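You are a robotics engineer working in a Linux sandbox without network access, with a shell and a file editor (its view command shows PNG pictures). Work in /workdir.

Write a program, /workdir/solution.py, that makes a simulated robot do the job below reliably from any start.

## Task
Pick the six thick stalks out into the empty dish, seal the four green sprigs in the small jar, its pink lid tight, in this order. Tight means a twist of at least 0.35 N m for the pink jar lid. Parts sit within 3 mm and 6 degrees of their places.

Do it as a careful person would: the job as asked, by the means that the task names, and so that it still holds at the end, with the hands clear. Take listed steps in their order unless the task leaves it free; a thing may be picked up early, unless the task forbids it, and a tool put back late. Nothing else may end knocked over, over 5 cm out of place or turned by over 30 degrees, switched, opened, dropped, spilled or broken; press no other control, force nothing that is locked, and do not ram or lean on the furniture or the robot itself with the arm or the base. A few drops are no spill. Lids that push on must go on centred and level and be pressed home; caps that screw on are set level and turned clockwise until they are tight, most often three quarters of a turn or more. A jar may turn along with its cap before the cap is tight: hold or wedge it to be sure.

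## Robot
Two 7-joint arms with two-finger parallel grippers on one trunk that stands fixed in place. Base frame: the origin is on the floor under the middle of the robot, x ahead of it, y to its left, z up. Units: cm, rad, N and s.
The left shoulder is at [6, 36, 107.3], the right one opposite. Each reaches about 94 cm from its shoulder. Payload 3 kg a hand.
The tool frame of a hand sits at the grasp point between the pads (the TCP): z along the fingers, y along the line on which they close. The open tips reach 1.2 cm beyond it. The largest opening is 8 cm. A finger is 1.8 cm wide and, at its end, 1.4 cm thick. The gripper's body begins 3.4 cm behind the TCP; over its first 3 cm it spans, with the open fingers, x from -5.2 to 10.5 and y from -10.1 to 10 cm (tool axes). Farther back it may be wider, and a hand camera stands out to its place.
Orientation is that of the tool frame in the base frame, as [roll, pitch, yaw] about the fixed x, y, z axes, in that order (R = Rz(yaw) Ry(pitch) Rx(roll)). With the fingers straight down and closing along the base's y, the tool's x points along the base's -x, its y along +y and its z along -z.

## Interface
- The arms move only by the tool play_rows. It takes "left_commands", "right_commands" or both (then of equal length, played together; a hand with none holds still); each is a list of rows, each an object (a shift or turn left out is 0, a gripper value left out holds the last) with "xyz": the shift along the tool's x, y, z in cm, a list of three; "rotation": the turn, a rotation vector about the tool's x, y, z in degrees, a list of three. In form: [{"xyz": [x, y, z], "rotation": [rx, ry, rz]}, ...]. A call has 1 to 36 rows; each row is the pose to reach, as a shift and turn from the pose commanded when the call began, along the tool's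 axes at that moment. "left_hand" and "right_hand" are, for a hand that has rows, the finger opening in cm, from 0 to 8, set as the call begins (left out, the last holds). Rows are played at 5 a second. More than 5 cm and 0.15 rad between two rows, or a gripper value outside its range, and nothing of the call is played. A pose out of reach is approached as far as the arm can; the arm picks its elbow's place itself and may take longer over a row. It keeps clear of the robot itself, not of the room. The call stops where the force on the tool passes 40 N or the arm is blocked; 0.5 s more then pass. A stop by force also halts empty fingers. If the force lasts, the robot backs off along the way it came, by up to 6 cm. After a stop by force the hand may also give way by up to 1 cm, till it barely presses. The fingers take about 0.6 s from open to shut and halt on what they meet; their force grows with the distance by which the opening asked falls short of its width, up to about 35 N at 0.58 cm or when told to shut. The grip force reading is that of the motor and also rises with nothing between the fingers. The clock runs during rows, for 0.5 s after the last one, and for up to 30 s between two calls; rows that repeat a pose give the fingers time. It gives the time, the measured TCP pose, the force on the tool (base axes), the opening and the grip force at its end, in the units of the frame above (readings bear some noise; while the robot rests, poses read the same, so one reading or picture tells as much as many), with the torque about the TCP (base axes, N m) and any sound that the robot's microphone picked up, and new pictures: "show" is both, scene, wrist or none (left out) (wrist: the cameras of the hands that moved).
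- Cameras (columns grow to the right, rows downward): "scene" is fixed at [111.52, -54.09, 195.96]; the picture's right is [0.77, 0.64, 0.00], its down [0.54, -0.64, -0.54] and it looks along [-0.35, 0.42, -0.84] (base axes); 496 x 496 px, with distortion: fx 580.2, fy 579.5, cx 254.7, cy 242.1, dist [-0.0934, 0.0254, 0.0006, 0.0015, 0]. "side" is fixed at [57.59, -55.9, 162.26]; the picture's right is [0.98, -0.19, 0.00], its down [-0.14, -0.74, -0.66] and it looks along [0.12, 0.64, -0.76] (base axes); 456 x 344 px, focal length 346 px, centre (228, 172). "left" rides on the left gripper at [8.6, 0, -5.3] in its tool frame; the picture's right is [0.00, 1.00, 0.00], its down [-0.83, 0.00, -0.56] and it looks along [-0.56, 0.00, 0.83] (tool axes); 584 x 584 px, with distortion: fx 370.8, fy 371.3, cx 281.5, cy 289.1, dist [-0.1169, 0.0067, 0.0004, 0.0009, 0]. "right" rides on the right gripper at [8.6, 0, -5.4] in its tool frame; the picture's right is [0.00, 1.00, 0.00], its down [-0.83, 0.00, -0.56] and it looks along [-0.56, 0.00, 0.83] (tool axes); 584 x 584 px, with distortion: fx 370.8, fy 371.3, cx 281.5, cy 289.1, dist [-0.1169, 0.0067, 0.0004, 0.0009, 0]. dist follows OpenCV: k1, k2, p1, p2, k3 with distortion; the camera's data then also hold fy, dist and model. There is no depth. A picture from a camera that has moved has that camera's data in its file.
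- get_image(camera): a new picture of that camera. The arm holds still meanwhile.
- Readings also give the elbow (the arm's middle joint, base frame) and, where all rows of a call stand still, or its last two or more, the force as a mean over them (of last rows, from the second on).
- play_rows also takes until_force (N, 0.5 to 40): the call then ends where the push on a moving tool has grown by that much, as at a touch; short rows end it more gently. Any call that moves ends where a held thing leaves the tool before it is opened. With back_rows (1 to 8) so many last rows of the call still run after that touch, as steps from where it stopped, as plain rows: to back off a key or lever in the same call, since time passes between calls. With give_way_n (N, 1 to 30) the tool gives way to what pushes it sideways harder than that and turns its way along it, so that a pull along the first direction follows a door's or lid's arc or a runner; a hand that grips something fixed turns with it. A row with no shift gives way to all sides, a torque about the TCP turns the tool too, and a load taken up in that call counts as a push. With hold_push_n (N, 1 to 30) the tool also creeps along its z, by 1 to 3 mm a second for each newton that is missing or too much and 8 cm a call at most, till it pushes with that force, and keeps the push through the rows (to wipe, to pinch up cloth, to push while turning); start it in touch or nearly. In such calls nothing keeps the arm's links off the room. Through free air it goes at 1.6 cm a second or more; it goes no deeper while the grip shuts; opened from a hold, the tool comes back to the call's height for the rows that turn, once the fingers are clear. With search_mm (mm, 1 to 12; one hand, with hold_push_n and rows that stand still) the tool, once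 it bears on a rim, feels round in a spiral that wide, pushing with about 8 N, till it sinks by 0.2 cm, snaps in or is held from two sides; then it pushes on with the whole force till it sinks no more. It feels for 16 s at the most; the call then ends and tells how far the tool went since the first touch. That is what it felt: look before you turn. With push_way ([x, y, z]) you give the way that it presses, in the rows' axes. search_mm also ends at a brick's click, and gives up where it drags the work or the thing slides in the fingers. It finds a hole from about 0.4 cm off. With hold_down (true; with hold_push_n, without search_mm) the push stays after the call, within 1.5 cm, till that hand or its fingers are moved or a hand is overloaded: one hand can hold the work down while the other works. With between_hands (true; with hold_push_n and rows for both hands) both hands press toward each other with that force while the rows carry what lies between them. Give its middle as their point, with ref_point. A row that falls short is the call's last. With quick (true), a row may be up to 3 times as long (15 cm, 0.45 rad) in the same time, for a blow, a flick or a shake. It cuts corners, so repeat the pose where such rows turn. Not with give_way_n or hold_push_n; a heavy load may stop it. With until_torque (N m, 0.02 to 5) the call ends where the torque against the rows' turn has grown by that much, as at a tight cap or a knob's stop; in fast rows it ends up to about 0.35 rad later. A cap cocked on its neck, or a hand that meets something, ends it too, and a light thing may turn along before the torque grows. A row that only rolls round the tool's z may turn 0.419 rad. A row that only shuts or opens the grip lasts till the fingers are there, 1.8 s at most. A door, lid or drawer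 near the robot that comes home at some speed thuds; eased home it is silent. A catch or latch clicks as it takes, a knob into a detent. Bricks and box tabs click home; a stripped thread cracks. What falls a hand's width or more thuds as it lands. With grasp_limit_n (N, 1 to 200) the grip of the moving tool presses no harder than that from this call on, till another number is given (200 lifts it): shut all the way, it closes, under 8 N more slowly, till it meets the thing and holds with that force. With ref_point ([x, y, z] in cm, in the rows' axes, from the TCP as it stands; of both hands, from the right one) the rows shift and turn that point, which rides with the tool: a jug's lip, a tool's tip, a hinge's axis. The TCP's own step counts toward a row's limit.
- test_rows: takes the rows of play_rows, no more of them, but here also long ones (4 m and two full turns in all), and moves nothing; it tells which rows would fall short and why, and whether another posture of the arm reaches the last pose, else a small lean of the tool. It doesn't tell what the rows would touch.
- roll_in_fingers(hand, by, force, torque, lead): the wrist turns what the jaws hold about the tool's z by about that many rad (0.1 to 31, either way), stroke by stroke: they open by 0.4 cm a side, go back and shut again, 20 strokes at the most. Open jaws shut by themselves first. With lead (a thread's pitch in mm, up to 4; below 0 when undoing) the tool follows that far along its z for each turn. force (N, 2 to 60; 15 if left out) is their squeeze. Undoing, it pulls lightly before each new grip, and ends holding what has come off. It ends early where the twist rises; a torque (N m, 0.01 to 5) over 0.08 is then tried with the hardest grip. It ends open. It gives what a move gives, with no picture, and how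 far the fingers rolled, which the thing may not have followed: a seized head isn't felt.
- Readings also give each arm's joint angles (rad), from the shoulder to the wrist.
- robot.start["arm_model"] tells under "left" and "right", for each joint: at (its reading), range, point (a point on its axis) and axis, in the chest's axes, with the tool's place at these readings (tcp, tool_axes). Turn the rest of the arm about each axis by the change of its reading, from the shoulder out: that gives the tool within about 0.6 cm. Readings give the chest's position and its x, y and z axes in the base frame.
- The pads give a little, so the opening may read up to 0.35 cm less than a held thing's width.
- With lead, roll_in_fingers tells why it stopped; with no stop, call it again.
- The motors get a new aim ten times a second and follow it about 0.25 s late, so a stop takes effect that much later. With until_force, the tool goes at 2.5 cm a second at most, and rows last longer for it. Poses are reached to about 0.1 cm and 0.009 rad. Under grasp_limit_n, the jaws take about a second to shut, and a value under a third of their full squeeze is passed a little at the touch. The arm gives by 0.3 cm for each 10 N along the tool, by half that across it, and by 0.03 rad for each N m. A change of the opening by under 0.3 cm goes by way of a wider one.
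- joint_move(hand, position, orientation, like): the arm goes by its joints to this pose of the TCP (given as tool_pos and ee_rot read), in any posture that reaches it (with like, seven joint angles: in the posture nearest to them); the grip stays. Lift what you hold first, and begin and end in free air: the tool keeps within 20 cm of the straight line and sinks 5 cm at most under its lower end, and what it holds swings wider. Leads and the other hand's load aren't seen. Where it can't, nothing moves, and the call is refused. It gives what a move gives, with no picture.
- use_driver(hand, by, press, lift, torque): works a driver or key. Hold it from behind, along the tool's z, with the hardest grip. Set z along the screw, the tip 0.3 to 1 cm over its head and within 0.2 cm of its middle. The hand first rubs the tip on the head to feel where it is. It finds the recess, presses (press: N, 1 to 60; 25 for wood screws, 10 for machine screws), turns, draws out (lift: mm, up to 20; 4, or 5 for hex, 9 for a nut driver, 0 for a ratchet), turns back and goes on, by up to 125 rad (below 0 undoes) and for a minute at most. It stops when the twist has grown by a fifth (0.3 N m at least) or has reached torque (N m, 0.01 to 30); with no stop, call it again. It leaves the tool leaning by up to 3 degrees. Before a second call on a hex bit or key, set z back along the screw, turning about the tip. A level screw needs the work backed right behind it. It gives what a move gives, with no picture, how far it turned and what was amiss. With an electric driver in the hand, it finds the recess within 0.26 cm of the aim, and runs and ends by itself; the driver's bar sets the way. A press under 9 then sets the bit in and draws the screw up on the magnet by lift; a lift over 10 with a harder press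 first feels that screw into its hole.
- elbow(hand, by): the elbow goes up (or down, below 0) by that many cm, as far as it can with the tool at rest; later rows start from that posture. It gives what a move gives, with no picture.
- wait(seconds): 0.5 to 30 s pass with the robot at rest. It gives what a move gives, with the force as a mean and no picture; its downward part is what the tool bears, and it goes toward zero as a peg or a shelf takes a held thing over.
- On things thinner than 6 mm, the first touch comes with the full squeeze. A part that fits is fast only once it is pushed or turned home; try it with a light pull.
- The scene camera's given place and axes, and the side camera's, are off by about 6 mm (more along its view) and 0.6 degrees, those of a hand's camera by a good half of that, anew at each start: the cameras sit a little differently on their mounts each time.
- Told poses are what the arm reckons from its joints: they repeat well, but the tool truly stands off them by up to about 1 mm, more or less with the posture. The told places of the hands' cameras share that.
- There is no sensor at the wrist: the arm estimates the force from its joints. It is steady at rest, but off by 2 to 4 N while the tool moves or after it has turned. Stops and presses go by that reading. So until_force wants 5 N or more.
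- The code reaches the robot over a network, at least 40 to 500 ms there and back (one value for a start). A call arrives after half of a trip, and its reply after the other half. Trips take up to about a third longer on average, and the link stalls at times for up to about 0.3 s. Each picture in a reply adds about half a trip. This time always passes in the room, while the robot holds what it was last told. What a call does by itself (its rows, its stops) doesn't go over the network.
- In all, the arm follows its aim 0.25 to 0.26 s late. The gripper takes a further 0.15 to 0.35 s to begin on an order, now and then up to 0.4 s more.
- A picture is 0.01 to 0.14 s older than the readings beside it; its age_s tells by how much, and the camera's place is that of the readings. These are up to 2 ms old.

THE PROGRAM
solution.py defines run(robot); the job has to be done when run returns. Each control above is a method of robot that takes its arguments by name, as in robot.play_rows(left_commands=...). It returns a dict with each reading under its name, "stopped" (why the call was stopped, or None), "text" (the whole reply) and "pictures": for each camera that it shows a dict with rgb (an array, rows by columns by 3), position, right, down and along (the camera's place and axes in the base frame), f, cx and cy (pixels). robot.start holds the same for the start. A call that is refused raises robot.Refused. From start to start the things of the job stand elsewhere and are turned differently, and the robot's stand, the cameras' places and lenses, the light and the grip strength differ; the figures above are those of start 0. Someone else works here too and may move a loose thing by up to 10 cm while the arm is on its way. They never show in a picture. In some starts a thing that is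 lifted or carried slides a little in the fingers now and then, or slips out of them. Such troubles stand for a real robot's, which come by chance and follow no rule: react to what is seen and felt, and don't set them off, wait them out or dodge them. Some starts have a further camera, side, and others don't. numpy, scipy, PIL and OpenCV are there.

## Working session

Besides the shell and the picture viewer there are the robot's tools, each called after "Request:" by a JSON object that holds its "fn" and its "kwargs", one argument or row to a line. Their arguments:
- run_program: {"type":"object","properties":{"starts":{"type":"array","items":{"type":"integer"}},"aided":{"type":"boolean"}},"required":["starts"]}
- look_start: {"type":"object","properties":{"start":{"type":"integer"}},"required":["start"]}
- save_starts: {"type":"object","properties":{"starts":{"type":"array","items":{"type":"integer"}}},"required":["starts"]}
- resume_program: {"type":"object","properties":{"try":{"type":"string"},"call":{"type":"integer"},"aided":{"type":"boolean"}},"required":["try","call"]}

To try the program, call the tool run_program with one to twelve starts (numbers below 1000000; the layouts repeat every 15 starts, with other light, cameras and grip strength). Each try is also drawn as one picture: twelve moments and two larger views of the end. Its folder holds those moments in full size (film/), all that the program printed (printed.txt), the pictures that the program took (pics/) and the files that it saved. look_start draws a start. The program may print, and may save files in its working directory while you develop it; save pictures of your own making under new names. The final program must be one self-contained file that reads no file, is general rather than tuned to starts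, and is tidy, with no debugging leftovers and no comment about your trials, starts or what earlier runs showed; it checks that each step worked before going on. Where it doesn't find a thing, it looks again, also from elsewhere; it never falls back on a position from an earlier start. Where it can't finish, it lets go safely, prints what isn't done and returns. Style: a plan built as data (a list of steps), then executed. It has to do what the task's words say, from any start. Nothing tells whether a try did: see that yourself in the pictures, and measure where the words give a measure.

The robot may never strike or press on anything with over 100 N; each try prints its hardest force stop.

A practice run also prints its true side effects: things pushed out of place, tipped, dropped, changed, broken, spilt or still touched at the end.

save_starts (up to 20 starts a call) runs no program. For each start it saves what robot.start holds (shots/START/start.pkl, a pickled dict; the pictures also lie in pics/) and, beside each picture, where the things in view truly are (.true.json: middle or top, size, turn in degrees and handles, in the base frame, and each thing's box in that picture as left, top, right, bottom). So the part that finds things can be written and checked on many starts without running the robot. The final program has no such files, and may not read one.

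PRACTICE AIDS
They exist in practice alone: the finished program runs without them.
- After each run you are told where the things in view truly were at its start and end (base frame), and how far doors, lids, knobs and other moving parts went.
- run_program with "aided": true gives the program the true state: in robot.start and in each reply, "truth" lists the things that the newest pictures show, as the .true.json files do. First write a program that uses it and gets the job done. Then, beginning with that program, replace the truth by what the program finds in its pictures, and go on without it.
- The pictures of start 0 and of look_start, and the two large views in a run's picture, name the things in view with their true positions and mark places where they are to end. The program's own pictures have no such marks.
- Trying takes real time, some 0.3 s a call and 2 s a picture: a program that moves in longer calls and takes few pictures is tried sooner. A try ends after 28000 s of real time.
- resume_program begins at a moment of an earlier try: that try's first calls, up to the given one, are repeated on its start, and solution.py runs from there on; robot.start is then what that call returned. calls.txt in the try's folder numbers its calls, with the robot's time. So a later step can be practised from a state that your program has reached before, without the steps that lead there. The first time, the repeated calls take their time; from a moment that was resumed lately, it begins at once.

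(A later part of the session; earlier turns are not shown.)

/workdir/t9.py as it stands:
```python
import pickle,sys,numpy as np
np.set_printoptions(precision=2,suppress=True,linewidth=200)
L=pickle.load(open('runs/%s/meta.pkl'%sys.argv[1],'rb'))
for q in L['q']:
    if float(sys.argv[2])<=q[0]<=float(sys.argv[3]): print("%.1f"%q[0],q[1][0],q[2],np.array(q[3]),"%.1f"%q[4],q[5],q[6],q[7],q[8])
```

```bash
cd /workdir && cat src/f_grasp.py; cat t16.py; cat dbg.py
```

```text
# ---------------------------------------------------------------- planning grasps

@dataclass
class Bench:
    """What is known to be on the table."""
    tray: Pan
    dish: Pan = None
    jar: np.ndarray = None
    lid: np.ndarray = None
    clutter: tuple = None
    pieces: list = field(default_factory=list)

    @property
    def table(self):
        return self.tray.table

    @property
    def pans(self):
        return [pan for pan in (self.tray, self.dish) if pan]

    def tops(self, xy, without=None):
        """The height of what stands at these places; zero where nothing does."""
        grid, clutter = self.clutter
        layers = [clutter[grid.cells(xy)]] + [pan.walls(xy) for pan in self.pans if pan is not without]
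        for centre, radius, height in ((self.jar, JAR_RADIUS + 0.3, JAR_HEIGHT + 0.3), (self.lid, LID_RADIUS, LID_HEIGHT)):
            if centre is not None and centre is not without:
                layers.append((norm(xy - centre) < radius) * (self.table + height))
        layers += [(piece.distance(xy) < piece.width / 2) * (piece.floor + piece.width)
                   for piece in self.pieces if piece is not without and piece.score > 0.5]
        return np.max(layers, 0)


def wire(corners, spacing):
    """Points along the closed line through the corners."""
    corners = np.array(corners, float)
    return np.concatenate([np.linspace(a, b, int(norm(b - a) / spacing) + 1, endpoint=False)
                           for a, b in zip(corners, np.roll(corners, -1, 0))])


def gripper_points(opening):
    profile = [(0.92, 0, 1.2), (0.92, 1.4, 1.2), (0.95, 1.4, -0.3), (1.1, 2.45, -2.5), (1.1, 2.65, -3.4), (1.1, 0, -3.4)]
    fingers = [wire([(face * x, side * (opening / 2 + y), z) for x, y, z in profile], 0.6)
               for face in (-1, 1) for side in (-1, 1)]
    body = [wire([(back, -half, z), (front, -half, z), (front, half, z), (back, half, z)], 0.3 * -z - 0.3)
            for back, front, half, z in BODY_SECTIONS]
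    return np.concatenate(fingers + body)


def carried(points, places, axes):
    """Points given in tool axes, for each pose of the tool."""
    return np.float32(places[:, None] + points @ axes.swapaxes(1, 2))


class Obstacles:
    """The tops of all that stands around a place, widened by each of the margins."""

    MARGINS = [(0.2, 0.03, np.inf), (0.4, 0.08, 1.0), (0.8, 0.08, 0.4), (1.6, 0.8, 0.2)]

    def __init__(self, bench, centre, without=None, half=17):
        self.grid, self.table, self.layers = Grid(centre, half, 0.1), bench.table, []
        tops = np.float32(bench.tops(self.grid.xy, without))
        for beside, above, cost in self.MARGINS:
            disc = np.uint8(norm(Grid((0, 0), beside, self.grid.cell).xy) < beside + 0.03)
            self.layers.append((cv2.dilate(tops, disc) + above, cost))

    def cost(self, places, axes, opening, load=None):
        """For each pose of the tool, how tight it is; infinite where the gripper or the load's points collide."""
        own = gripper_points(opening)
        points = carried(own, places, axes)
        total = np.where((points[:, own[:, 2] < -3, 2] < self.table + 1).any(1), np.inf, 0.0)
        if load is not None:
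            points = np.concatenate([points, np.broadcast_to(load, (len(points), *load.shape[-2:]))], 1)
        cells = self.grid.cells(points)
        for tops, cost in self.layers:
            total[(points[..., 2] < tops[cells]).any(1)] += cost
        return total


@dataclass
class Grasp:
    """A pose of the tool.

    For taking a piece, load holds points along it in tool axes, litter is the share of leaves between
    the fingers, and lift is how far the tool rises from touching the floor before they close.
    """
    arm: Arm
    place: np.ndarray
    axes: np.ndarray
    opening: float
    cost: float
    load: np.ndarray = None
    litter: float = 0.0
    lift: float = 0.0


def best_pose(arms, places, axes, opening, cost):
    totals = np.array([cost + arm.strain(places, axes) for arm in arms])
    which, k = np.unravel_index(totals.argmin(), totals.shape)
    return Grasp(arms[which], places[k], axes[k], opening, totals[which, k])


def tilted(yaws, pitches, rolls):
    """Tool axes for all combinations of these angles in degrees, with the pitch and the roll of each."""
    angles = np.array(list(itertools.product(-np.asarray(yaws), pitches, rolls)))
    return FINGERS_DOWN @ Rotation.from_euler("ZYX", angles, degrees=True).as_matrix(), angles[:, 1], angles[:, 2]


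def bites(piece):
    """Ways to take a piece: (shift along it, shift across it, skew of the fingers in degrees, opening, cost)."""
    stalk = piece.kind == "stalk"
    skews, shifts = (range(-60, 61, 15), np.arange(-3, 4) * 0.8) if stalk else (range(-40, 41, 8), (-0.5, 0, 0.5))
    for skew, shift, play in itertools.product(skews, shifts, (0.3, 0.5)):
        angle = abs(skew) * DEG
        if stalk:
            opening = (STALK_WIDTH + 2 * play) / np.cos(angle) + 1.9 * np.tan(angle)
            cost = 2.5 * angle ** 2 + 0.1 * abs(shift)
        else:
            opening = SPRIG_WIDTH + 3 * play + (SPRIG_LENGTH - SPRIG_WIDTH) * np.sin(angle)
            cost = 20 * angle ** 2 + abs(shift) * (1 + 10 * angle)
        yield shift, 0.0, skew, opening, cost + 0.25 * (play < 0.5)
    for aside in (0.0, -0.3, 0.3, -0.55, 0.55):
        yield 0.0, aside, 90, min(8, piece.length + 1.1), (2.6 if stalk else 1.5) + 2 * abs(aside)


def plan_grasp(bench, piece, arms, handicap):
    """The best grasp of a piece, with the tips on the floor. Its cost is infinite if there is none."""
    stalk, obstacles, found = piece.kind == "stalk", Obstacles(bench, piece.centre, piece), []
    pad = np.array(list(itertools.product(np.linspace(-0.9, 0.9, 19), [0], np.linspace(-0.6, 1.2, 19))))
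    for shift, aside, skew, opening, cost in bites(piece):
        swivel = skew % 90 and skew * stalk
        steepest = 19 if skew == 90 and stalk else 500 / max(abs(swivel), 1)
        axes, pitch, roll = tilted(piece.yaw / DEG + skew + np.array([0, 180]),
                                   [p for p in range(-30, 31, 6) if abs(p) < steepest],
                                   np.arange(-2, 3) * (2.5 if stalk and skew < 90 else 1 if stalk else 8))
        pads = pad @ axes.swapaxes(1, 2)
        biting = abs(pads[..., 2] - pads[..., 2].min(1, keepdims=True) - 0.4 * piece.width) < 0.12
        spot = piece.centre + shift * heading(piece.yaw)
        middle = spot + aside * heading(piece.yaw + np.pi / 2) * ramp(abs(pitch), 18, 6)[:, None]
        places = at_height(middle - (pads[..., :2] * biting[..., None]).sum(1) / biting.sum(1)[:, None],
                           piece.floor - (gripper_points(opening) @ axes[:, 2].T).min(0))
        yaw = piece.yaw + swivel * DEG
        load = replace(piece, centre=spot - shift * heading(yaw), yaw=yaw).spine
        sole = np.array(list(itertools.product((-1.1, 0, 1.1), np.linspace(-1, 1, 14) * (opening / 2 + 1.4), [1.2])))
        raised = (opening + 2.8) * np.sin(abs(roll) * DEG) / piece.width
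        cost = (cost + 0.7 * (pitch / min(steepest, 24)) ** 2 + np.where(raised < 1.05, 2 * raised ** 2, np.inf)
                + 3 * piece.litter(carried(sole, places, axes)).mean(1)
                + obstacles.cost(places + 0.05 * UP, axes, opening, load if swivel else None))
        for arm in arms:
            grasp = best_pose([arm], places, axes, opening, cost + handicap(arm))
            found.append(replace(grasp, load=(load - grasp.place) @ grasp.axes))
            found[-1].dbg = "%s sh%.1f/%.1f sk%d lean%s w%.1f c%.1f" % (arm.side[0], shift, aside, skew, np.round(grasp.axes[2, :2] / DEG), opening, grasp.cost) #DBG
    best = min(found, key=lambda grasp: grasp.cost)
    between = at_height(Grid((0, 0), (0.9, best.opening / 2 + 0.2), 0.1).xy, 1.0)
    best.litter = piece.litter(best.place + between @ best.axes.T).mean()
    tip = best.place[2] + 1.2 * best.axes[2, 2] + abs(best.axes[2, 1]) * piece.width / 2 - piece.floor
    best.lift = max(0.06 - tip, -0.05) if stalk else max((0.62 if piece.floor > bench.table else 0.2) - tip, 0.08)
    return best


def presses(piece, way):
    """Poses of the shut fingertips on top of a piece that is to go this way: (places, axes, opening, cost, run-up)."""
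    axes, pitch, _ = tilted(piece.yaw / DEG + np.array([90, 270]), range(-15, 16, 3), [0])
    leaning = np.where(axes[:, :2, 2] @ way > 0.6 * abs(pitch) * DEG - 0.01, (pitch / 12) ** 2, np.inf)
    for along, aside in itertools.product((-1.7, 0, 1.7) if piece.kind == "stalk" else (0,), (0, -0.4, 0.4, -0.75, 0.75)):
        spot = at_height(piece.centre + along * heading(piece.yaw), piece.floor + piece.width / 2)
        yield spot - axes @ (aside, 0, 1.2 + piece.width / 2), axes, 0, abs(along) / 4 + 2 * aside ** 2 + leaning, 0


def rakes(piece, way):
    """The same for the parted fingertips on the floor behind the piece."""
    if piece.kind == "stalk" and abs(way @ heading(piece.yaw)) > 0.75:
        return
    across = piece.yaw + np.pi / 2 if piece.kind == "stalk" else bearing(way)
    axes, pitch, _ = tilted(across / DEG + np.array([-20, 0, 20, 160, 180, 200]), range(-44, 45, 4), [0])
    points = gripper_points(1.0) @ axes.swapaxes(1, 2)
    lowest = points[..., 2].min(1)
    for gap in (1.6, 2.1, 2.6, 3.2):
        places = at_height(piece.centre - gap * way - 1.2 * axes[:, :2, 2], piece.floor - lowest)
        over = ((piece.distance(places[:, None] + points) < piece.width / 2 + 0.3)
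                & (points[..., 2] < lowest[:, None] + piece.width)).any(1)
        yield places, axes, 1.0, np.where(over, np.inf, 0.8 + 0.3 * gap + (pitch / 40) ** 2), gap - 1 - piece.width / 2


def plan_drag(bench, piece, shift, arms):
    """The best pose from which the fingertips take a piece along the floor by shift, and their stroke."""
    obstacles, way, found = Obstacles(bench, piece.centre + shift / 2, piece), shift / norm(shift), []
    for places, axes, opening, cost, run_up in itertools.chain(presses(piece, way), rakes(piece, way)):
        stroke = at_height(shift + run_up * way, 0)
        tight = [obstacles.cost(places + t * stroke, axes, opening, piece.spine + at_height(t * shift, 0) if t else None)
                 for t in np.linspace(0, 1, 4)]
        cost = cost + 0.4 * np.max(tight, 0)
        found += [(best_pose([arm], places, axes, opening, cost + 0.1 * arm.strain(places + stroke, axes)), stroke)
                  for arm in arms]
    return min(found, key=lambda plan: plan[0].cost)


def plan_upright(bench, place, opening, arms, without):
    """The best pose with the fingers straight down at this place."""
    axes = tilted(range(0, 360, 6), [0], [0])[0]
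    places = np.tile(place, (len(axes), 1))
    return best_pose(arms, places, axes, opening, Obstacles(bench, place, without).cost(places, axes, opening))


def plan_laying(bench, pan, grasp, crowding):
    """The best pose for letting a held piece go just over a pan's floor; crowding gives the cost of its places."""
    arm, opening = grasp.arm, min(8, grasp.arm.width + 0.9)
    spots = Grid(pan.centre, np.divide(pan.size[:2], 2) - 4.7, 1.1, pan.yaw).xy.reshape(-1, 2)
    axes, pitch, roll = tilted(pan.yaw / DEG + np.arange(0, 360, 22.5), range(-24, 25, 8), range(-12, 13, 6))
    load = grasp.load @ axes.swapaxes(1, 2)
    lowest = np.minimum((gripper_points(opening) @ axes[:, 2].T).min(0), load[..., 2].min(1) - 0.3)
    places = at_height(spots[:, None] - load[:, 3, :2], pan.table + PAN_FLOOR + 0.6 + grasp.lift - lowest).reshape(-1, 3)
    cost = np.tile(0.6 * (load[..., 2].max(1) - lowest) + (pitch / 40) ** 2 + (roll / 20) ** 2, len(spots))
    axes = np.tile(axes, (len(spots), 1, 1))
    load = carried(grasp.load, places, axes)
    inside = -pan.outside(load).max(1) - PAN_WALL
    cost = cost + crowding(load) + np.where(inside > 0.6, ramp(inside, 2, 0.6), np.inf)
    few = np.argsort(cost + arm.strain(places, axes))[:2500]
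    tight = Obstacles(bench, pan.centre, half=26).cost(places[few], axes[few], opening)
    return best_pose([arm], places[few], axes[few], opening, cost[few] + tight)
import glob,re,sys,collections,numpy as np
rows=[]
for f in sorted(sum([glob.glob('runs/%s*/log.txt'%p) for p in sys.argv[1:]],[])):
    plan=kind=None; lines=open(f).read().split('\n')
    for i,l in enumerate(lines):
        m=re.search(r'PIECE \d (s.)',l)
        if m: kind=m[1]
        m=re.search(r'plan (.) sh(\S+)/(\S+) sk(\S+) lean\[\s*(\S+)\s+(\S+?)\s*\] w(\S+) c(\S+)',l)
        if m: plan=m.groups()
        m=re.search(r'touch (\S+)',l)
        if m and plan:
            nxt=' '.join(lines[i+1:i+5]); w=re.search(r'width (\S+)',nxt); bad='did not close' in nxt or 'passed its limit' in nxt
            rest=' '.join(lines[i+1:i+14]).split('PIECE')[0]; slip='slipped' in rest or 'left the' in rest
            rows.append((kind,abs(int(plan[3])),abs(float(plan[4])),abs(float(plan[5])),bad,slip,f[5:-8],l[:4],plan,m[1],w and w[1]))
for k in('st','sp'):
    for key,n in((1,'skew'),(2,'pitch'),(3,'roll')):
        c=collections.defaultdict(lambda:[0,0,0])
        for r in rows:
            if r[0]==k: c[r[key]][0]+=1; c[r[key]][1]+=r[4]; c[r[key]][2]+=r[5]
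        print(k,n,' '.join('%d:%d/%d/%d'%(a,*b) for a,b in sorted(c.items())))
for r in rows:
    if r[4]: print(r[0],*r[6:8],*r[8],'touch',r[9],'w',r[10])

import pickle, time, sys, traceback
np.set_printoptions(precision=2, suppress=True, linewidth=200)
LOG = dict(pics=[], sight=[]); TRUTH = {}; CLOCK = [0]; VIEWS = {}; SEEN = set()
def say(*a): print("%4d" % CLOCK[0], *[("%.2f" % x if isinstance(x, (float, np.floating)) else x) for x in a])
def key_of(t): return t["name"]
def note_truth(r):
    for t in r.get("truth") or []:
        ts = TRUTH.setdefault(t["name"], [])
        ts[:] = [o for o in ts if t["name"] in ("thick stalk", "green sprig") and norm(np.subtract(o["centre"], t["centre"])) > 1.5] + [t]
def note_reply(arm):
    r = arm.reply; CLOCK[0] = r["clock"]
    st = r["stopped"]
    LOG.setdefault("q", []).append((CLOCK[0], arm.side, arm.measured()[0], arm.read("joint angles"), float(arm.slack(arm.place, arm.axes)), arm.read("ft_force"), arm.width, sys._getframe(2).f_code.co_name, sys._getframe(3).f_code.co_name))
    if st and "as much as was asked" not in st: say("STOP", arm.side, st, arm.place, arm.width)
    for l in r["text"].split("\n"):
        if any(w in l for w in ("reach", "sound", "heard", "thud", "crack")): say("TEXT", arm.side, l[:200], sys._getframe(3).f_code.co_name, sys._getframe(4).f_code.co_name)
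def note_picture(arm, r):
    note_truth(r); f = sys._getframe(2); tags = []
    while f and f.f_code.co_name != "run": tags.append(f.f_code.co_name); f = f.f_back
    p = r["pictures"][arm.side]; VIEWS[tuple(p["position"])] = len(LOG["pics"])
    LOG["pics"].append(dict(tags=tags, cam=arm.side, pic={k: v for k, v in p.items() if k != "rgb"}, pose=arm.measured(), width=arm.width, truth=r.get("truth"), known=pickle.loads(pickle.dumps(TRUTH)), clock=CLOCK[0], surveys=JOB[0].surveys,
        pans=JOB[0].bench and [(p.centre, p.yaw, p.size, p.table) for p in JOB[0].bench.pans], jar=JOB[0].bench and JOB[0].bench.jar))
def note_sighting(piece, views):
    LOG["sight"].append(dict(piece=(piece.kind, piece.centre, piece.yaw, piece.floor, piece.score, piece.length), views=[VIEWS[tuple(v.told_place)] for v in views]))
def error(name, xy):
    return xy is not None and name in TRUTH and "err %s" % (xy - TRUTH[name][-1]["centre"][:2])
def describe(p):
    s = "%s%.2f@%.1f,%.1f" % (p.kind[:2], p.score, *p.centre)
    ts = TRUTH.get("thick stalk" if p.kind == "stalk" else "green sprig")
    if ts:
        t = min(ts, key=lambda t: norm(p.centre - t["centre"][:2])); y = t["yaw"] * DEG; d = p.centre - t["centre"][:2]
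        s += "(%.1f,%.2f,%d)" % (d @ heading(y), d @ heading(y + np.pi / 2), wrap(p.yaw - y, np.pi) / DEG) if norm(d) < 3.5 else "(none)"
    return s
JOB = []
_init = Job.__init__
def _new(self, robot): _init(self, robot); JOB.append(self)
Job.__init__ = _new
_run = run
def run(robot):
    import io, contextlib
    note_truth(robot.start); t0 = time.time(); out = io.StringIO()
    with contextlib.redirect_stdout(out):
        try: _run(robot)
        except Exception: traceback.print_exc(file=out)
    LOG["cams"] = {a.side: (a.camera.mount, a.camera.cast) for a in JOB[0].arms}
    pickle.dump(LOG, open("meta.pkl", "wb")); text = out.getvalue(); open("log.txt", "w").write(text)
    lines = text.strip().split("\n")
    print("\n".join([l[:110] for l in lines[:-1] if "SETBACK" in l or "Could not" in l][:8] + lines[-1:]), "| real %ds cpu %ds pics %d" % (time.time() - t0, time.process_time(), len(LOG["pics"])))
```

```bash
cd /workdir && cat >> t16.py <<'E'
c=collections.defaultdict(lambda:[0,0,0])
for r in rows:
    if r[0]=='st':
        k=(abs(float(r[8][1])), r[1]>0 and r[1]<90); c[k][0]+=1; c[k][1]+=r[4]; c[k][2]+=r[5]
print('shift',sorted(c.items()))
for kind in ('st','sp'):
  c=collections.defaultdict(lambda:[0,0,0])
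  for r in rows:
    if r[0]==kind:
        k=round(float(r[9])*10)/10 if r[9]!='None' else -9; c[k][0]+=1; c[k][1]+=r[4]; c[k][2]+=r[5]
  print(kind,'touch',sorted(c.items()))
E
python t16.py 024 027 029 035 036 | cut -c1-700
```

```text
st skew 0:369/13/54 15:50/7/4 30:17/1/2 45:1/0/0 90:5/1/0
st pitch 0:281/12/43 6:88/4/7 12:61/4/7 18:7/1/3 23:5/1/0
st roll 0:399/13/56 1:1/1/0 2:31/4/3 3:4/0/0 5:4/3/0 7:2/1/0 8:1/0/1
sp skew 0:160/11/6 8:12/0/1 15:27/1/1 30:8/0/2 45:3/1/0 90:16/0/1
sp pitch 0:145/11/7 6:37/2/4 12:32/0/0 18:9/0/0 23:2/0/0 29:1/0/0
sp roll 0:200/13/8 8:24/0/3 14:1/0/0 16:1/0/0
sp 024_start100  824 l 0.0 0.0 0 0. 0. 3.4 0.2 touch -0.03 w 0.00
sp 024_start100  867 l 0.0 0.0 0 0. 0. 3.4 0.2 touch -0.01 w 0.00
st 024_start101  146 r 0.0 0.0 0 0. 7. 1.1 2.1 touch 0.01 w None
st 024_start104  183 l -0.8 0.0 -30 0. 0. 2.9 1.4 touch 0.06 w 0.00
sp 024_start104  939 l 0.0 0.0 -45 6. 0. 4.2 1.8 touch 0.02 w 0.07
sp 024_start86  913 l 0.0 0.0 0 0. 0. 3.4 0.6 touch 0.00 w 0.00
st 024_start92  649 l 0.0 0.0 0 0. 0. 1.6 1.1 touch 0.09 w 0.00
sp 024_start97  794 l 0.0 0.0 0 0. 0. 3.4 0.2 touch 1.69 w 0.00
st 027_start107  753 l 0.0 0.0 0 0. 0. 1.6 1.3 touch 1.32 w 0.00
st 027_start110  360 r -0.8 0.0 0 0. 0. 1.6 1.2 touch 0.49 w 0.00
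st 027_start112  645 l 0.0 0.0 15 -23. -5. 1.7 3.5 touch 0.01 w 0.00
st 027_start112  732 r -2.4 0.0 -15 -18. 5. 2.1 2.7 touch 0.04 w 0.04
st 027_start112  789 r -2.4 0.0 -15 -12. 2. 2.1 1.9 touch 0.04 w 0.00
st 027_start112  844 r -2.4 0.0 0 -12. 2. 1.6 1.4 touch 0.05 w None
sp 027_start112 1059 l 0.0 0.0 0 0. 0. 3.4 0.2 touch 1.85 w 0.00
st 027_start114  470 r 1.6 0.0 -15 -12. 2. 2.1 1.1 touch -0.03 w 0.00
sp 027_start115  833 l 0.0 0.0 -15 6. 0. 3.7 1.0 touch -0.02 w 0.00
sp 027_start118  667 l 0.0 0.0 0 0. 0. 3.4 0.0 touch -0.07 w 0.00
st 029_start120 1049 l 0.0 0.6 90 -6. 1. 8.0 8.7 touch -0.20 w 0.21
st 029_start124 1252 r 2.4 0.0 0 0. 0. 1.6 1.0 touch 0.16 w 0.23
sp 029_start126 1066 l 0.0 0.0 0 0. 0. 3.4 0.2 touch 0.10 w None
sp 029_start127  979 l 0.0 0.0 0 0. 0. 3.4 0.2 touch 0.12 w 0.19
sp 029_start127 1248 l 0.0 0.0 0 0. 0. 3.4 0.0 touch 0.14 w 0.18
sp 029_start131 1123 l 0.0 0.0 0 0. 0. 3.4 0.6 touch -0.08 w 0.22
st 029_start132  661 r 2.4 0.0 0 -6. -2. 1.1 3.7 touch -0.11 w 0.19
st 029_start133  142 r 0.8 0.0 0 -6. 0. 1.6 0.3 touch -0.01 w None
st 035_start142 1105 r 0.8 0.0 0 6. 0. 1.6 1.1 touch -0.05 w 0.25
st 036_start147  272 l -2.4 0.0 -15 0. 0. 2.1 1.2 touch 0.19 w 0.22
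st 036_start150  620 r 2.4 0.0 -15 0. 0. 2.1 1.3 touch 0.47 w 0.20
st 036_start150  719 r 0.0 0.0 0 0. 0. 1.6 0.9 touch 0.49 w 0.24
st 036_start150  921 r 2.4 0.0 0 12. 5. 1.6 2.3 touch 0.50 w 0.18
st 036_start152  828 l 2.4 0.0 0 0. 0. 1.6 1.0 touch 1.03 w 0.40
sp 036_start152 1339 l 0.0 0.0 0 0. 0. 3.4 0.2 touch 0.09 w 1.58
st 036_start157  497 r -1.6 0.0 0 0. 0. 1.6 0.8 touch 0.57 w 0.36
st 036_start157 1264 r -1.6 0.0 -15 0. 0. 2.1 0.6 touch 1.29 w 0.36
shift [((0.0, False), [116, 5, 22]), ((0.0, True), [11, 1, 1]), ((0.8, False), [98, 3, 10]), ((0.8, True), [17, 1, 2]), ((1.6, False), [70, 1, 9]), ((1.6, True), [12, 2, 0]), ((2.4, False), [90, 5, 13]), ((2.4, True), [28, 4, 3])]
st touch [(-0.2, [7, 1, 1]), (-0.1, [113, 1, 11]), (0.0, [212, 8, 27]), (0.1, [62, 2, 8]), (0.2, [31, 2, 8]), (0.3, [5, 0, 1]), (0.4, [1, 0, 1]), (0.5, [4, 4, 0]), (0.6, [3, 1, 2]), (0.8, [1, 0, 1]), (1.0, [1, 1, 0]), (1.3, [2, 2, 0])]
sp touch [(-0.6, [2, 0, 0]), (-0.2, [4, 0, 0]), (-0.1, [45, 2, 1]), (0.0, [120, 5, 6]), (0.1, [42, 4, 2]), (0.2, [10, 0, 1]), (0.6, [1, 0, 1]), (1.7, [1, 1, 0]), (1.8, [1, 1, 0])]
```

```bash
cd /workdir; cat resume.py trial.py; grep -n "" runs/036_start147/calls.txt | awk -F: 'NR<3'; python t9.py 036_start147 262 280 | cut -c1-200
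```

```text
_run2 = run
def run(robot):
    print([k for k in robot.start if "model" in k])
    robot.start.setdefault("arm_model", {'left': {'at': [-0.10612, -0.18675, -0.02775, 2.16421, -0.00559, 1.16448, -0.1316], 'range': [[-2.86234, 2.86234], [-1.72788, 1.72788], [-2.86234, 2.86234], [0.10472, 3.03687], [-2.86234, 2.86234], [-0.57596, 3.12414], [-3.64774, 2.07694]], 'point': [[6.0, 36.0, 0.0], [6.0, 36.0, 0.0], [0.16, 35.38, 31.05], [8.2, 36.46, 32.58], [46.39, 41.55, 24.97], [46.39, 41.55, 24.97], [55.11, 42.69, 14.26]], 'axis': [[0.0, 0.0, -1.0], [-0.1059, 0.9944, 0.0], [0.1847, 0.0197, -0.9826], [-0.1329, 0.9911, -0.0051], [-0.9105, -0.12, 0.3956], [-0.1307, 0.9914, 0.0001], [0.0005, 0.0, 1.0]], 'slides': [False, False, False, False, False, False, False], 'tcp': [55.11, 42.69, 4.26], 'tool_axes': [[-1.0, 0.0005, 0.0005], [0.0005, 1.0, 0.0], [-0.0005, 0.0, -1.0]]}, 'right': {'at': [0.33388, 0.0103, 0.06964, 2.00469, -0.00087, 1.12626, 0.40404], 'range': [[-2.86234, 2.86234], [-1.72788, 1.72788], [-2.86234, 2.86234], [0.10472, 3.03687], [-2.86234, 2.86234], [-0.57596, 3.12414], [-3.64774, 2.07694]], 'point': [[6.0, -36.0, 0.0], [6.0, -36.0, 0.0], [6.31, -35.89, 31.6], [13.9, -32.65, 31.51], [49.04, -17.64, 22.46], [49.04, -17.64, 22.46], [57.14, -14.18, 11.77]], 'axis': [[0.0, 0.0, 1.0], [-0.3277, 0.9448, 0.0], [0.0098, 0.0034, 0.9999], [-0.3927, 0.9197, 0.0007], [0.8303, 0.3549, -0.4297], [-0.3931, 0.9195, -0.0001], [0.0004, 0.0001, -1.0]], 'slides': [False, False, False, False, False, False, False], 'tcp': [57.14, -14.18, 1.77], 'tool_axes': [[-1.0, 0.0001, -0.0004], [0.0001, 1.0, 0.0001], [0.0004, 0.0001, -1.0]]}})
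    robot.start["pictures"] = {s: robot.get_image(camera=s)["pictures"][s] for s in ("left", "right")}
    _run2(robot)
def trial(job):
    c = np.array([59., -5]) if job.bench.tray.centre[0] < 70 else np.array([81., 1.6])
    for _ in range(3):
        job.search("stalk", c)
        p = max((p for p in job.bench.pieces if p.kind == "stalk" and p.floor > job.bench.table and norm(p.centre - c) < 10), key=lambda p: p.score)
        say("PIECE", describe(p)); n = len(job.misses)
        job.bring(p, job.bench.dish.centre)
        if n == len(job.misses): return
PLAN[2:] = [("trial", trial, {}, 1)]
1:1 2.7 s play_rows
2:2 6.8 s play_rows
265.5 l [71.17 25.89 81.64] [-0.24  0.74  0.43  1.76 -0.43  0.74 -0.53] 14.7 [-2.1, 1.0, -0.6] 2.09 move lower
269.0 l [71.1  25.84 78.19] [-0.21  0.81  0.4   1.74 -0.46  0.69 -0.51] 14.3 [0.3, 1.4, -2.0] 2.09 move lower
272.3 l [71.11 25.89 77.22] [-0.21  0.82  0.39  1.73 -0.46  0.68 -0.51] 14.1 [-1.5, -1.3, 2.8] 2.09 move feel_down
273.3 l [71.12 25.88 77.23] [-0.21  0.82  0.39  1.73 -0.46  0.68 -0.51] 14.1 [-1.7, -1.5, 2.8] 2.09 move pick
276.9 l [71.16 25.84 77.35] [-0.21  0.82  0.39  1.73 -0.46  0.68 -0.51] 14.1 [-2.2, -2.3, 2.7] 0.22 grip pick
279.0 l [71.12 25.81 89.87] [-0.27  0.59  0.48  1.77 -0.35  0.86 -0.58] 14.8 [-1.0, -1.8, 1.6] 0.22 move let_go
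```

```bash
cd /workdir && cat ed.py && grep -n "sweep\|Sweep" src/*.py; grep -n "self.slide_back(piece)" src/h_job.py; grep -n "0.1 \* abs(shift)" src/f_grasp.py
```

```text
def sub(f,*pairs):
    f='/workdir/'+(f if '.' in f else __import__('glob').glob('src/'+f+'*')[0]); s=open(f).read()
    for a,b in zip(pairs[::2],pairs[1::2]):
        if isinstance(a,tuple):
            i=s.index(a[0]); j=s.index(a[1],i+1) if a[1] else len(s); s=s[:i]+b+s[j:]
        else:
            assert s.count(a)==1,(s.count(a),a); s=s.replace(a,b)
    open(f,'w').write(s)
src/h_job.py:102:    def sweep(self, pan):
src/h_job.py:113:            say("sweep", *side, pose.cost) #DBG
src/h_job.py:128:        """Sweep the pans, and draw them toward the robot to show what lies under their far flanges."""
src/h_job.py:132:            self.sweep(getattr(self.bench, name))
373:            self.slide_back(piece)
118:            cost = 2.5 * angle ** 2 + 0.1 * abs(shift)
```

```bash
cd /workdir && cat src/d_find.py src/e_small.py
```

```text
# ---------------------------------------------------------------- finding vessels

@dataclass(eq=False)
class Pan:
    """The tray or the dish: a rounded rectangle with a flat flange."""
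    centre: np.ndarray
    yaw: float
    size: tuple
    table: float

    @property
    def top(self):
        return self.table + self.size[2]

    @property
    def axes(self):
        return np.array([heading(self.yaw), heading(self.yaw + np.pi / 2)])

    @property
    def ways(self):
        return np.vstack([self.axes, -self.axes])

    def facing(self, yaw):
        """The same pan, with its short axis pointing the way that is nearer to yaw."""
        return replace(self, yaw=yaw + wrap(self.yaw - yaw, np.pi))

    def outside(self, xy):
        """The distance outside the flange's outer edge, below zero within it."""
        over = abs((np.asarray(xy)[..., :2] - self.centre) @ self.axes.T) - np.divide(self.size[:2], 2) + PAN_CORNER
        u, v = over[..., 0], over[..., 1]
        return np.hypot(np.maximum(u, 0), np.maximum(v, 0)) + np.minimum(np.maximum(u, v), 0) - PAN_CORNER

    def outline(self):
        """Points along the outer edge, and the outward directions there."""
        corners = (np.divide(self.size[:2], 2) - PAN_CORNER) * np.array([(1, 1), (-1, 1), (-1, -1), (1, -1), (1, 1)])
        spine = np.concatenate([[a] * 8 + list(np.linspace(a, b, 24)) for a, b in zip(corners, corners[1:])])
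        normals = heading(np.concatenate([k + np.minimum(np.arange(32) / 8, 1) for k in range(4)]) * np.pi / 2)
        return self.centre + (spine + PAN_CORNER * normals) @ self.axes, normals @ self.axes

    def walls(self, xy):
        """The height of the flange and the sloping wall; zero off them."""
        return np.interp(-self.outside(xy), [0, PAN_FLANGE, PAN_WALL], [self.top, self.top, self.table], 0, 0)

    def shows(self, points, eye):
        """Whether points are not hidden by the pan from this eye."""
        at_rim = self.outside(points + (eye - points) * (self.top - points[..., 2:]) / (eye[2] - points[..., 2:]))
        return np.where(self.outside(points) < -2, at_rim < -PAN_FLANGE, at_rim > 0.1) | (points[..., 2] > self.top)


def surfaces(points):
    """The heights at which the matched points above the floor gather, the commonest first."""
    heights = points[points[:, 2] > 40, 2]
    while len(heights) > 9:
        levels = np.arange(heights.min(), heights.max() + 0.02, 0.02)
        level = levels[np.exp(-((heights[:, None] - levels) / 0.2) ** 2).sum(0).argmax()]
        yield level
        heights = heights[abs(heights - level) > 0.7]


def fit_pan(views, pan, least_seen=0.6):
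    """Move a pan's outline onto the bright edge of its flange. Returns it with its score."""
    def moved(x):
        return replace(pan, centre=pan.centre + x[:2], yaw=pan.yaw + x[2] / 15)

    def score(x, reach):
        guess = moved(x)
        points, normals = guess.outline()
        pairs = at_height([points - reach * normals, points + reach * normals], guess.top - 0.2)
        samples = (view.sample(pairs, view.light) for view in views)
        step, seen = fuse((np.tanh(1.5 * (light[0] - light[1])), ok.all(0)) for light, ok in samples)
        return step.sum() / max((seen > 0).sum(), least_seen * len(step)) - 0.01 * x @ x

    change, value = np.zeros(3), 0.0
    for reach in (0.6, 0.15):
        change, value = climb(lambda x: score(x, reach), change, reach)
    return moved(change), value


def find_pan(views, size, table, grid, avoid=None):
    """Search the grid for a pan of this size that does not overlap avoid."""
    def edges(view):
        light, ok = view.sample(at_height(grid.xy, table + size[2] - 0.2), view.light)
        slope = np.array(np.gradient(blur(light, 1.2)))
        return slope / (np.hypot(*slope) + 0.08), ok

    slope = fuse(map(edges, views), 0.3)[0]
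    patch = Grid((0, 0), 21, grid.cell, bearing(grid.axes[0]))
    allowed = True if avoid is None else avoid.outside(grid.xy) > size[0] / 2 - 2.5
    guesses = []
    for yaw in np.arange(-90, 90, 3) * DEG:
        gap = Pan(np.zeros(2), yaw, size, table).outside(patch.xy)
        kernels = np.gradient(ramp(-gap, -0.3, 0.3))
        match = sum(cv2.filter2D(s, -1, k, borderType=cv2.BORDER_CONSTANT) for s, k in zip(slope, kernels)) * allowed
        guesses.append((match.max(), Pan(grid.xy.reshape(-1, 2)[match.argmax()], yaw, size, table)))
    fits = [fit_pan(views, pan) for _, pan in sorted(guesses, key=lambda g: -g[0])[:3]]
    pan, score = max(fits, key=lambda fit: fit[1])
    pan.score = score #DBG
    return pan if score > 0.45 else None


def ring_votes(view, grid, z, radius):
    """For each cell, how well a thin bright ring around it shows at this height, and how much of it is in sight."""
    light, ok = view.sample(at_height(grid.xy, z), view.light)
    light = blur(light, 1.0 if grid.cell > 0.07 else 1.5)
    uu, uv, vv = (cv2.Sobel(light, -1, k, 2 - k, ksize=3) / 4 for k in range(3))
    weight = ok * (uu + vv < 0) / (np.hypot(uu - vv, 2 * uv) + 0.012)
    patch = Grid((0, 0), radius + 0.3, grid.cell)
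    ring, angle = np.exp(-((norm(patch.xy) - radius) / 0.08) ** 2), 2 * bearing(patch.xy)
    ring /= ring.sum()
    votes = -sum(cv2.filter2D(np.float32(part * weight), -1, ring * wave)
                 for part, wave in ((uu - vv, np.cos(angle)), (2 * uv, np.sin(angle))))
    seen = cv2.filter2D(np.float32(ok), -1, ring)
    return votes / np.maximum(seen, 0.3), np.maximum(seen, 0)


def find_mouth(views, grid, z, radius):
    """The likeliest place of a glass jar's open mouth, and its score."""
    def layer(view):
        votes, seen = ring_votes(view, grid, z - 0.16, radius)
        return votes, seen * np.minimum(1, (24 / norm(at_height(grid.xy, z) - view.eye)) ** 2)

    votes = fuse(map(layer, views), 0.5)[0]
    return grid.xy.reshape(-1, 2)[votes.argmax()], votes.max()


def fit_lid(views, centre, z):
    """Fit the outline of a level lid whose top is at z. Returns its middle and the score."""
    normals = heading(np.arange(0, 360, 5) * DEG)
    images = [np.log(blur(view.rgb[..., 0], 0.8) + 10) + view.tint("pink") for view in views]

    def score(xy, reach):
        layers = []
        for view, image in zip(views, images):
            facing = ((view.eye[:2] - xy - LID_RADIUS * normals) * normals).sum(1) > 0
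            pairs = [xy + (LID_RADIUS + side * reach) * normals for side in (-1, 1)]
            value, ok = view.sample(at_height(pairs, z - 0.05 - (LID_HEIGHT - 0.05) * facing), image)
            layers.append((np.tanh(value[0] - value[1]), ok.all(0)))
        step, seen = fuse(layers)
        return step.sum() / max((seen > 0).sum(), 0.6 * len(step))

    value = 0.0
    for reach in (0.7, 0.25, 0.08):
        centre, value = climb(lambda xy: score(xy, reach), centre[:2], reach)
    return centre, value


# ---------------------------------------------------------------- finding stalks and sprigs

@dataclass(eq=False)
class Piece:
    """A stalk or a sprig lying on a surface at the height floor."""
    kind: str
    centre: np.ndarray
    yaw: float
    floor: float
    score: float
    length: float
    leaves: tuple = None
    put_down: int = 0

    @property
    def width(self):
        return STALK_WIDTH if self.kind == "stalk" else SPRIG_WIDTH

    @property
    def spine(self):
        """Seven points along the piece's axis."""
        steps = np.linspace(-0.5, 0.5, 7)[:, None] * (self.length - self.width)
        return at_height(self.centre + steps * heading(self.yaw), self.floor + self.width / 2)

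    def distance(self, xy):
        """The distance from the piece's axis."""
        offset = abs((xy[..., :2] - self.centre) @ np.array([heading(self.yaw), heading(self.yaw + np.pi / 2)]).T)
        return np.hypot(np.maximum(offset[..., 0] - (self.length - self.width) / 2, 0), offset[..., 1])

    def matches(self, other):
        """Whether the other may be another sighting of this piece."""
        aligned = self.kind == "sprig" or abs(wrap(self.yaw - other.yaw, np.pi)) < 0.45
        return self.kind == other.kind and aligned and max(self.distance(other.centre), abs(self.floor - other.floor)) < 1

    def litter(self, xy):
        """How surely leaves lie at these places near the piece."""
        if self.leaves is None:
            return np.zeros(xy.shape[:-1])
        grid, share = self.leaves
        return share[grid.cells(xy)] * (self.distance(xy) > 0.4)


def floor_at(pans, xy):
    return pans[0].table + PAN_FLOOR * np.any([pan.outside(xy) < -2 for pan in pans], 0)


def mirrored(pans, xy, top):
    """Whether places lie behind the inside of a pan's wall, from this inset down, where reflections show."""
    return np.any([(top < -pan.outside(xy)) & (-pan.outside(xy) < PAN_WALL + 0.07) for pan in pans], 0)


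def sightings(views, pans, grid, lift):
    """For each view that sees some of the grid: the view, the grid's points and how well it sees each."""
    points = at_height(grid.xy, floor_at(pans, grid.xy) + lift)
    for view in views:
        weight = np.float32(view.sample(points, view.light)[1])
        seen = points[weight > 0]
        weight[weight > 0] = np.all([pan.shows(seen, view.eye) for pan in pans], 0) * np.minimum(
            1, (26 / norm(seen - view.eye)) ** 4)
        if weight.max() > 0.1:
            yield view, points, weight


def grain(rgb):
    """The direction across the local edges as (cos, sin) of twice its angle, short where it is unclear."""
    level = np.log(blur(rgb, 0.7) + 10)
    u, v = np.gradient(level, axis=(0, 1))
    uu, uv, vv = (blur(product.mean(2), 0.8) for product in (u * u, u * v, v * v))
    return np.array([uu - vv, 2 * uv]) / (uu + vv + 1e-4)


def trimmed(stalk):
    """The stalk with the middle and the length that its ends give, if both lie bare."""
    grid, tan = stalk.leaves
    steps = np.arange(-110, 111) * 0.05
    line = stalk.centre + steps[:, None] * heading(stalk.yaw)
    band = line + np.linspace(-0.2, 0.2, 5)[:, None, None] * heading(stalk.yaw + np.pi / 2)
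    runs = ndimage.label(tan[grid.cells(band)].max(0) > 0.45)[0]
    run = steps[runs == runs[110]]
    if not runs[110] or not 6.0 < np.ptp(run) < 7.7:
        return stalk
    return replace(stalk, centre=stalk.centre + run.mean() * heading(stalk.yaw), length=np.ptp(run))


def find_stalks(views, pans, grid, rim=None):
    """Straight tan rods, which leaves may partly cover, the likeliest first; given a rim, those on that pan's flange."""
    def layer(view, points, weight):
        tan = view.sample(points, view.tint("tan"))[0]
        return np.array([tan, *grain(view.sample(points)[0])]), weight * ~mirror

    mirror = mirrored(pans, grid.xy, 1.55) & (rim is None)
    allowed, height = (abs(rim.outside(grid.xy) + 0.7) < 1.3, rim.size[2]) if rim else (~mirror, 0)
    maps, seen = fuse(itertools.starmap(layer, sightings(views, pans, grid, height + STALK_WIDTH / 2)), 0.03)
    if not np.any(seen * allowed):
        return []
    maps = np.float32(np.dstack([*maps, seen < 0.05]))
    size = int(np.hypot(*grid.shape)) + 2

    def along(image, length, width):
        return cv2.blur(image, tuple(2 * int(extent / grid.cell / 2) + 1 for extent in (width, length)))

    best, best_yaw = np.zeros(grid.shape, np.float32), np.zeros(grid.shape)
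    for angle in np.arange(0, 180, 3):
        spin = cv2.getRotationMatrix2D(grid.middle[::-1].tolist(), -float(angle), 1)
        spin[:, 2] += size / 2 - grid.middle[::-1]
        tan, cos, sin, hidden = cv2.split(cv2.warpAffine(maps, spin, (size, size)))
        lined = -(cos * np.float32(np.cos(2 * angle * DEG)) + sin * np.float32(np.sin(2 * angle * DEG)))
        core = ramp(along(tan, 0.3, 0.25), 0.15, 0.6)
        flank = along(tan, 0.6, 0.3)
        flanks = [np.roll(flank, side * round(0.65 / grid.cell), 1) for side in (-1, 1)]
        bare = core * ramp(along(lined, 0.8, 0.6), 0.35, 0.8) * (1 - 0.25 * (flanks[0] + flanks[1]))
        score = along(bare - 1.5 * np.maximum(1 - core - hidden, 0), 6.2, 0)
        score = cv2.warpAffine(score, spin, grid.shape[::-1], flags=cv2.INTER_LINEAR | cv2.WARP_INVERSE_MAP)
        best_yaw[score > best] = angle * DEG + bearing(grid.axes[0])
        best = np.maximum(best, score * allowed)
    find_stalks.dbg = maps, best.copy() #DBG
    stalks = []
    while best.max() > (0.55 if rim else 0.06) and len(stalks) < 25:
        cell = np.unravel_index(best.argmax(), best.shape)
        centre, yaw = grid.xy[cell], best_yaw[cell]
        floor = rim.top + 0.1 if rim else float(floor_at(pans, centre))
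        stalks.append(trimmed(Piece("stalk", centre, yaw, floor, float(best[cell]), STALK_LENGTH, (grid, maps[..., 0]))))
        offset = abs((grid.xy - centre) @ np.array([heading(yaw), heading(yaw + np.pi / 2)]).T)
        parallel = abs(wrap(best_yaw - yaw, np.pi)) < 20 * DEG
        best[(offset[..., 0] < np.where(parallel, 5.5, 1)) & (offset[..., 1] < 0.5 + 0.08 * offset[..., 0])] = 0
    return [stalk for stalk in stalks if not rim or rim.outside(stalk.spine[1:-1]).max() > -0.8]


def past_jar(points, eye, jar):
    """Whether points are seen without looking through what lies in the jar."""
    if jar is None:
        return True
    slant = (eye - points)[..., :2] / (eye[2] - points[..., 2:])
    return np.all([norm(points[..., :2] + slant * rise - jar) > JAR_RADIUS for rise in (-1, 0, 2, 4)], 0)


def blobs(views, pans, grid, colour, lift, jar=None):
    """The patches on which the views agree that they have this colour: (cells' places, agreement)."""
    share = fuse(((view.sample(points, view.tint(colour))[0], weight * past_jar(points, view.eye, jar))
                  for view, points, weight in sightings(views, pans, grid, lift)), 0.03)[0]
    labels, count = ndimage.label(blur(share * ~mirrored(pans, grid.xy, 2), 0.12 / grid.cell) > 0.4)
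    return [(grid.xy[labels == k], share[labels == k].mean()) for k in range(1, count + 1)]


def find_sprigs(views, pans, grid, jar):
    sprigs = []
    for cells, share in blobs(views, pans, grid, "green", 1.1, jar):
        area = len(cells) * grid.cell ** 2
        if 0.8 < area < 16:
            centre = cells.mean(0)
            axis = np.linalg.eigh(np.cov(cells.T))[1][:, 1]
            ahead = (cells - centre) @ axis > 0
            for part in [cells] if area < 8.5 else [cells[ahead], cells[~ahead]]:
                yaw = bearing(np.linalg.eigh(np.cov(part.T))[1][:, 1])
                sprigs.append(Piece("sprig", part.mean(0), yaw, float(floor_at(pans, centre)),
                                    share * min(area / 4.5, 1), SPRIG_LENGTH))
    return sorted(sprigs, key=lambda sprig: -sprig.score)


def green_change(before, after, xy, z):
    """The area around a place in which something green has come or shifted between two views from one pose."""
    grid = Grid(xy, 3, 0.06)
    points = at_height(grid.xy, z)
    green = np.max([view.sample(points, view.tint("green"))[0] for view in (before, after)], 0)
    old, new = (np.log(blur(view.sample(points)[0], 1) + 10) for view in (before, after))
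    return ndimage.binary_opening((green > 0.3) & (abs(new - old).max(-1) > 0.2), iterations=2).sum() * grid.cell ** 2


def find_lid(views, pans, grid, lift):
    """The middle of the pink lid whose top is this high, or None."""
    fits = [fit_lid(views, cells.mean(0), floor_at(pans, cells.mean(0)) + lift)
            for cells, _ in blobs(views, pans, grid, "pink", lift) if 12 < len(cells) * grid.cell ** 2 < 50]
    centre, score = max(fits, key=lambda fit: fit[1], default=(None, 0))
    say("lid", centre, score) #DBG
    return centre if score > 0.35 else None


def find_clutter(views, table, grid, unknown):
    """The tops of whatever stands on the unknown cells: space is free where bare table shows behind it."""
    def bare(view):
        light, ok = view.sample(at_height(grid.xy, table), view.light)
        usual = np.percentile(light[ok & unknown] if (ok & unknown).any() else view.light, 40)
        return np.float32((view.light < usual + 0.45) * view.tint("grey"))

    images = [bare(view) for view in views]
    tops, solid = np.zeros(grid.shape), unknown
    for z in table + np.arange(0.5, TRAVEL_HEIGHT - 2, 0.5):
        free, seen = fuse(view.sample(at_height(grid.xy, z), image) for view, image in zip(views, images))
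        solid = solid & (free < (0.3 if z < table + 2 else 0.08)) & (seen > 2)
        tops[solid] = z
    labels, count = ndimage.label(ndimage.binary_opening(tops > table + 1))
    return np.array([0] + [np.percentile(tops[labels == k], 20) + 0.3 for k in range(1, count + 1)])[labels]
```

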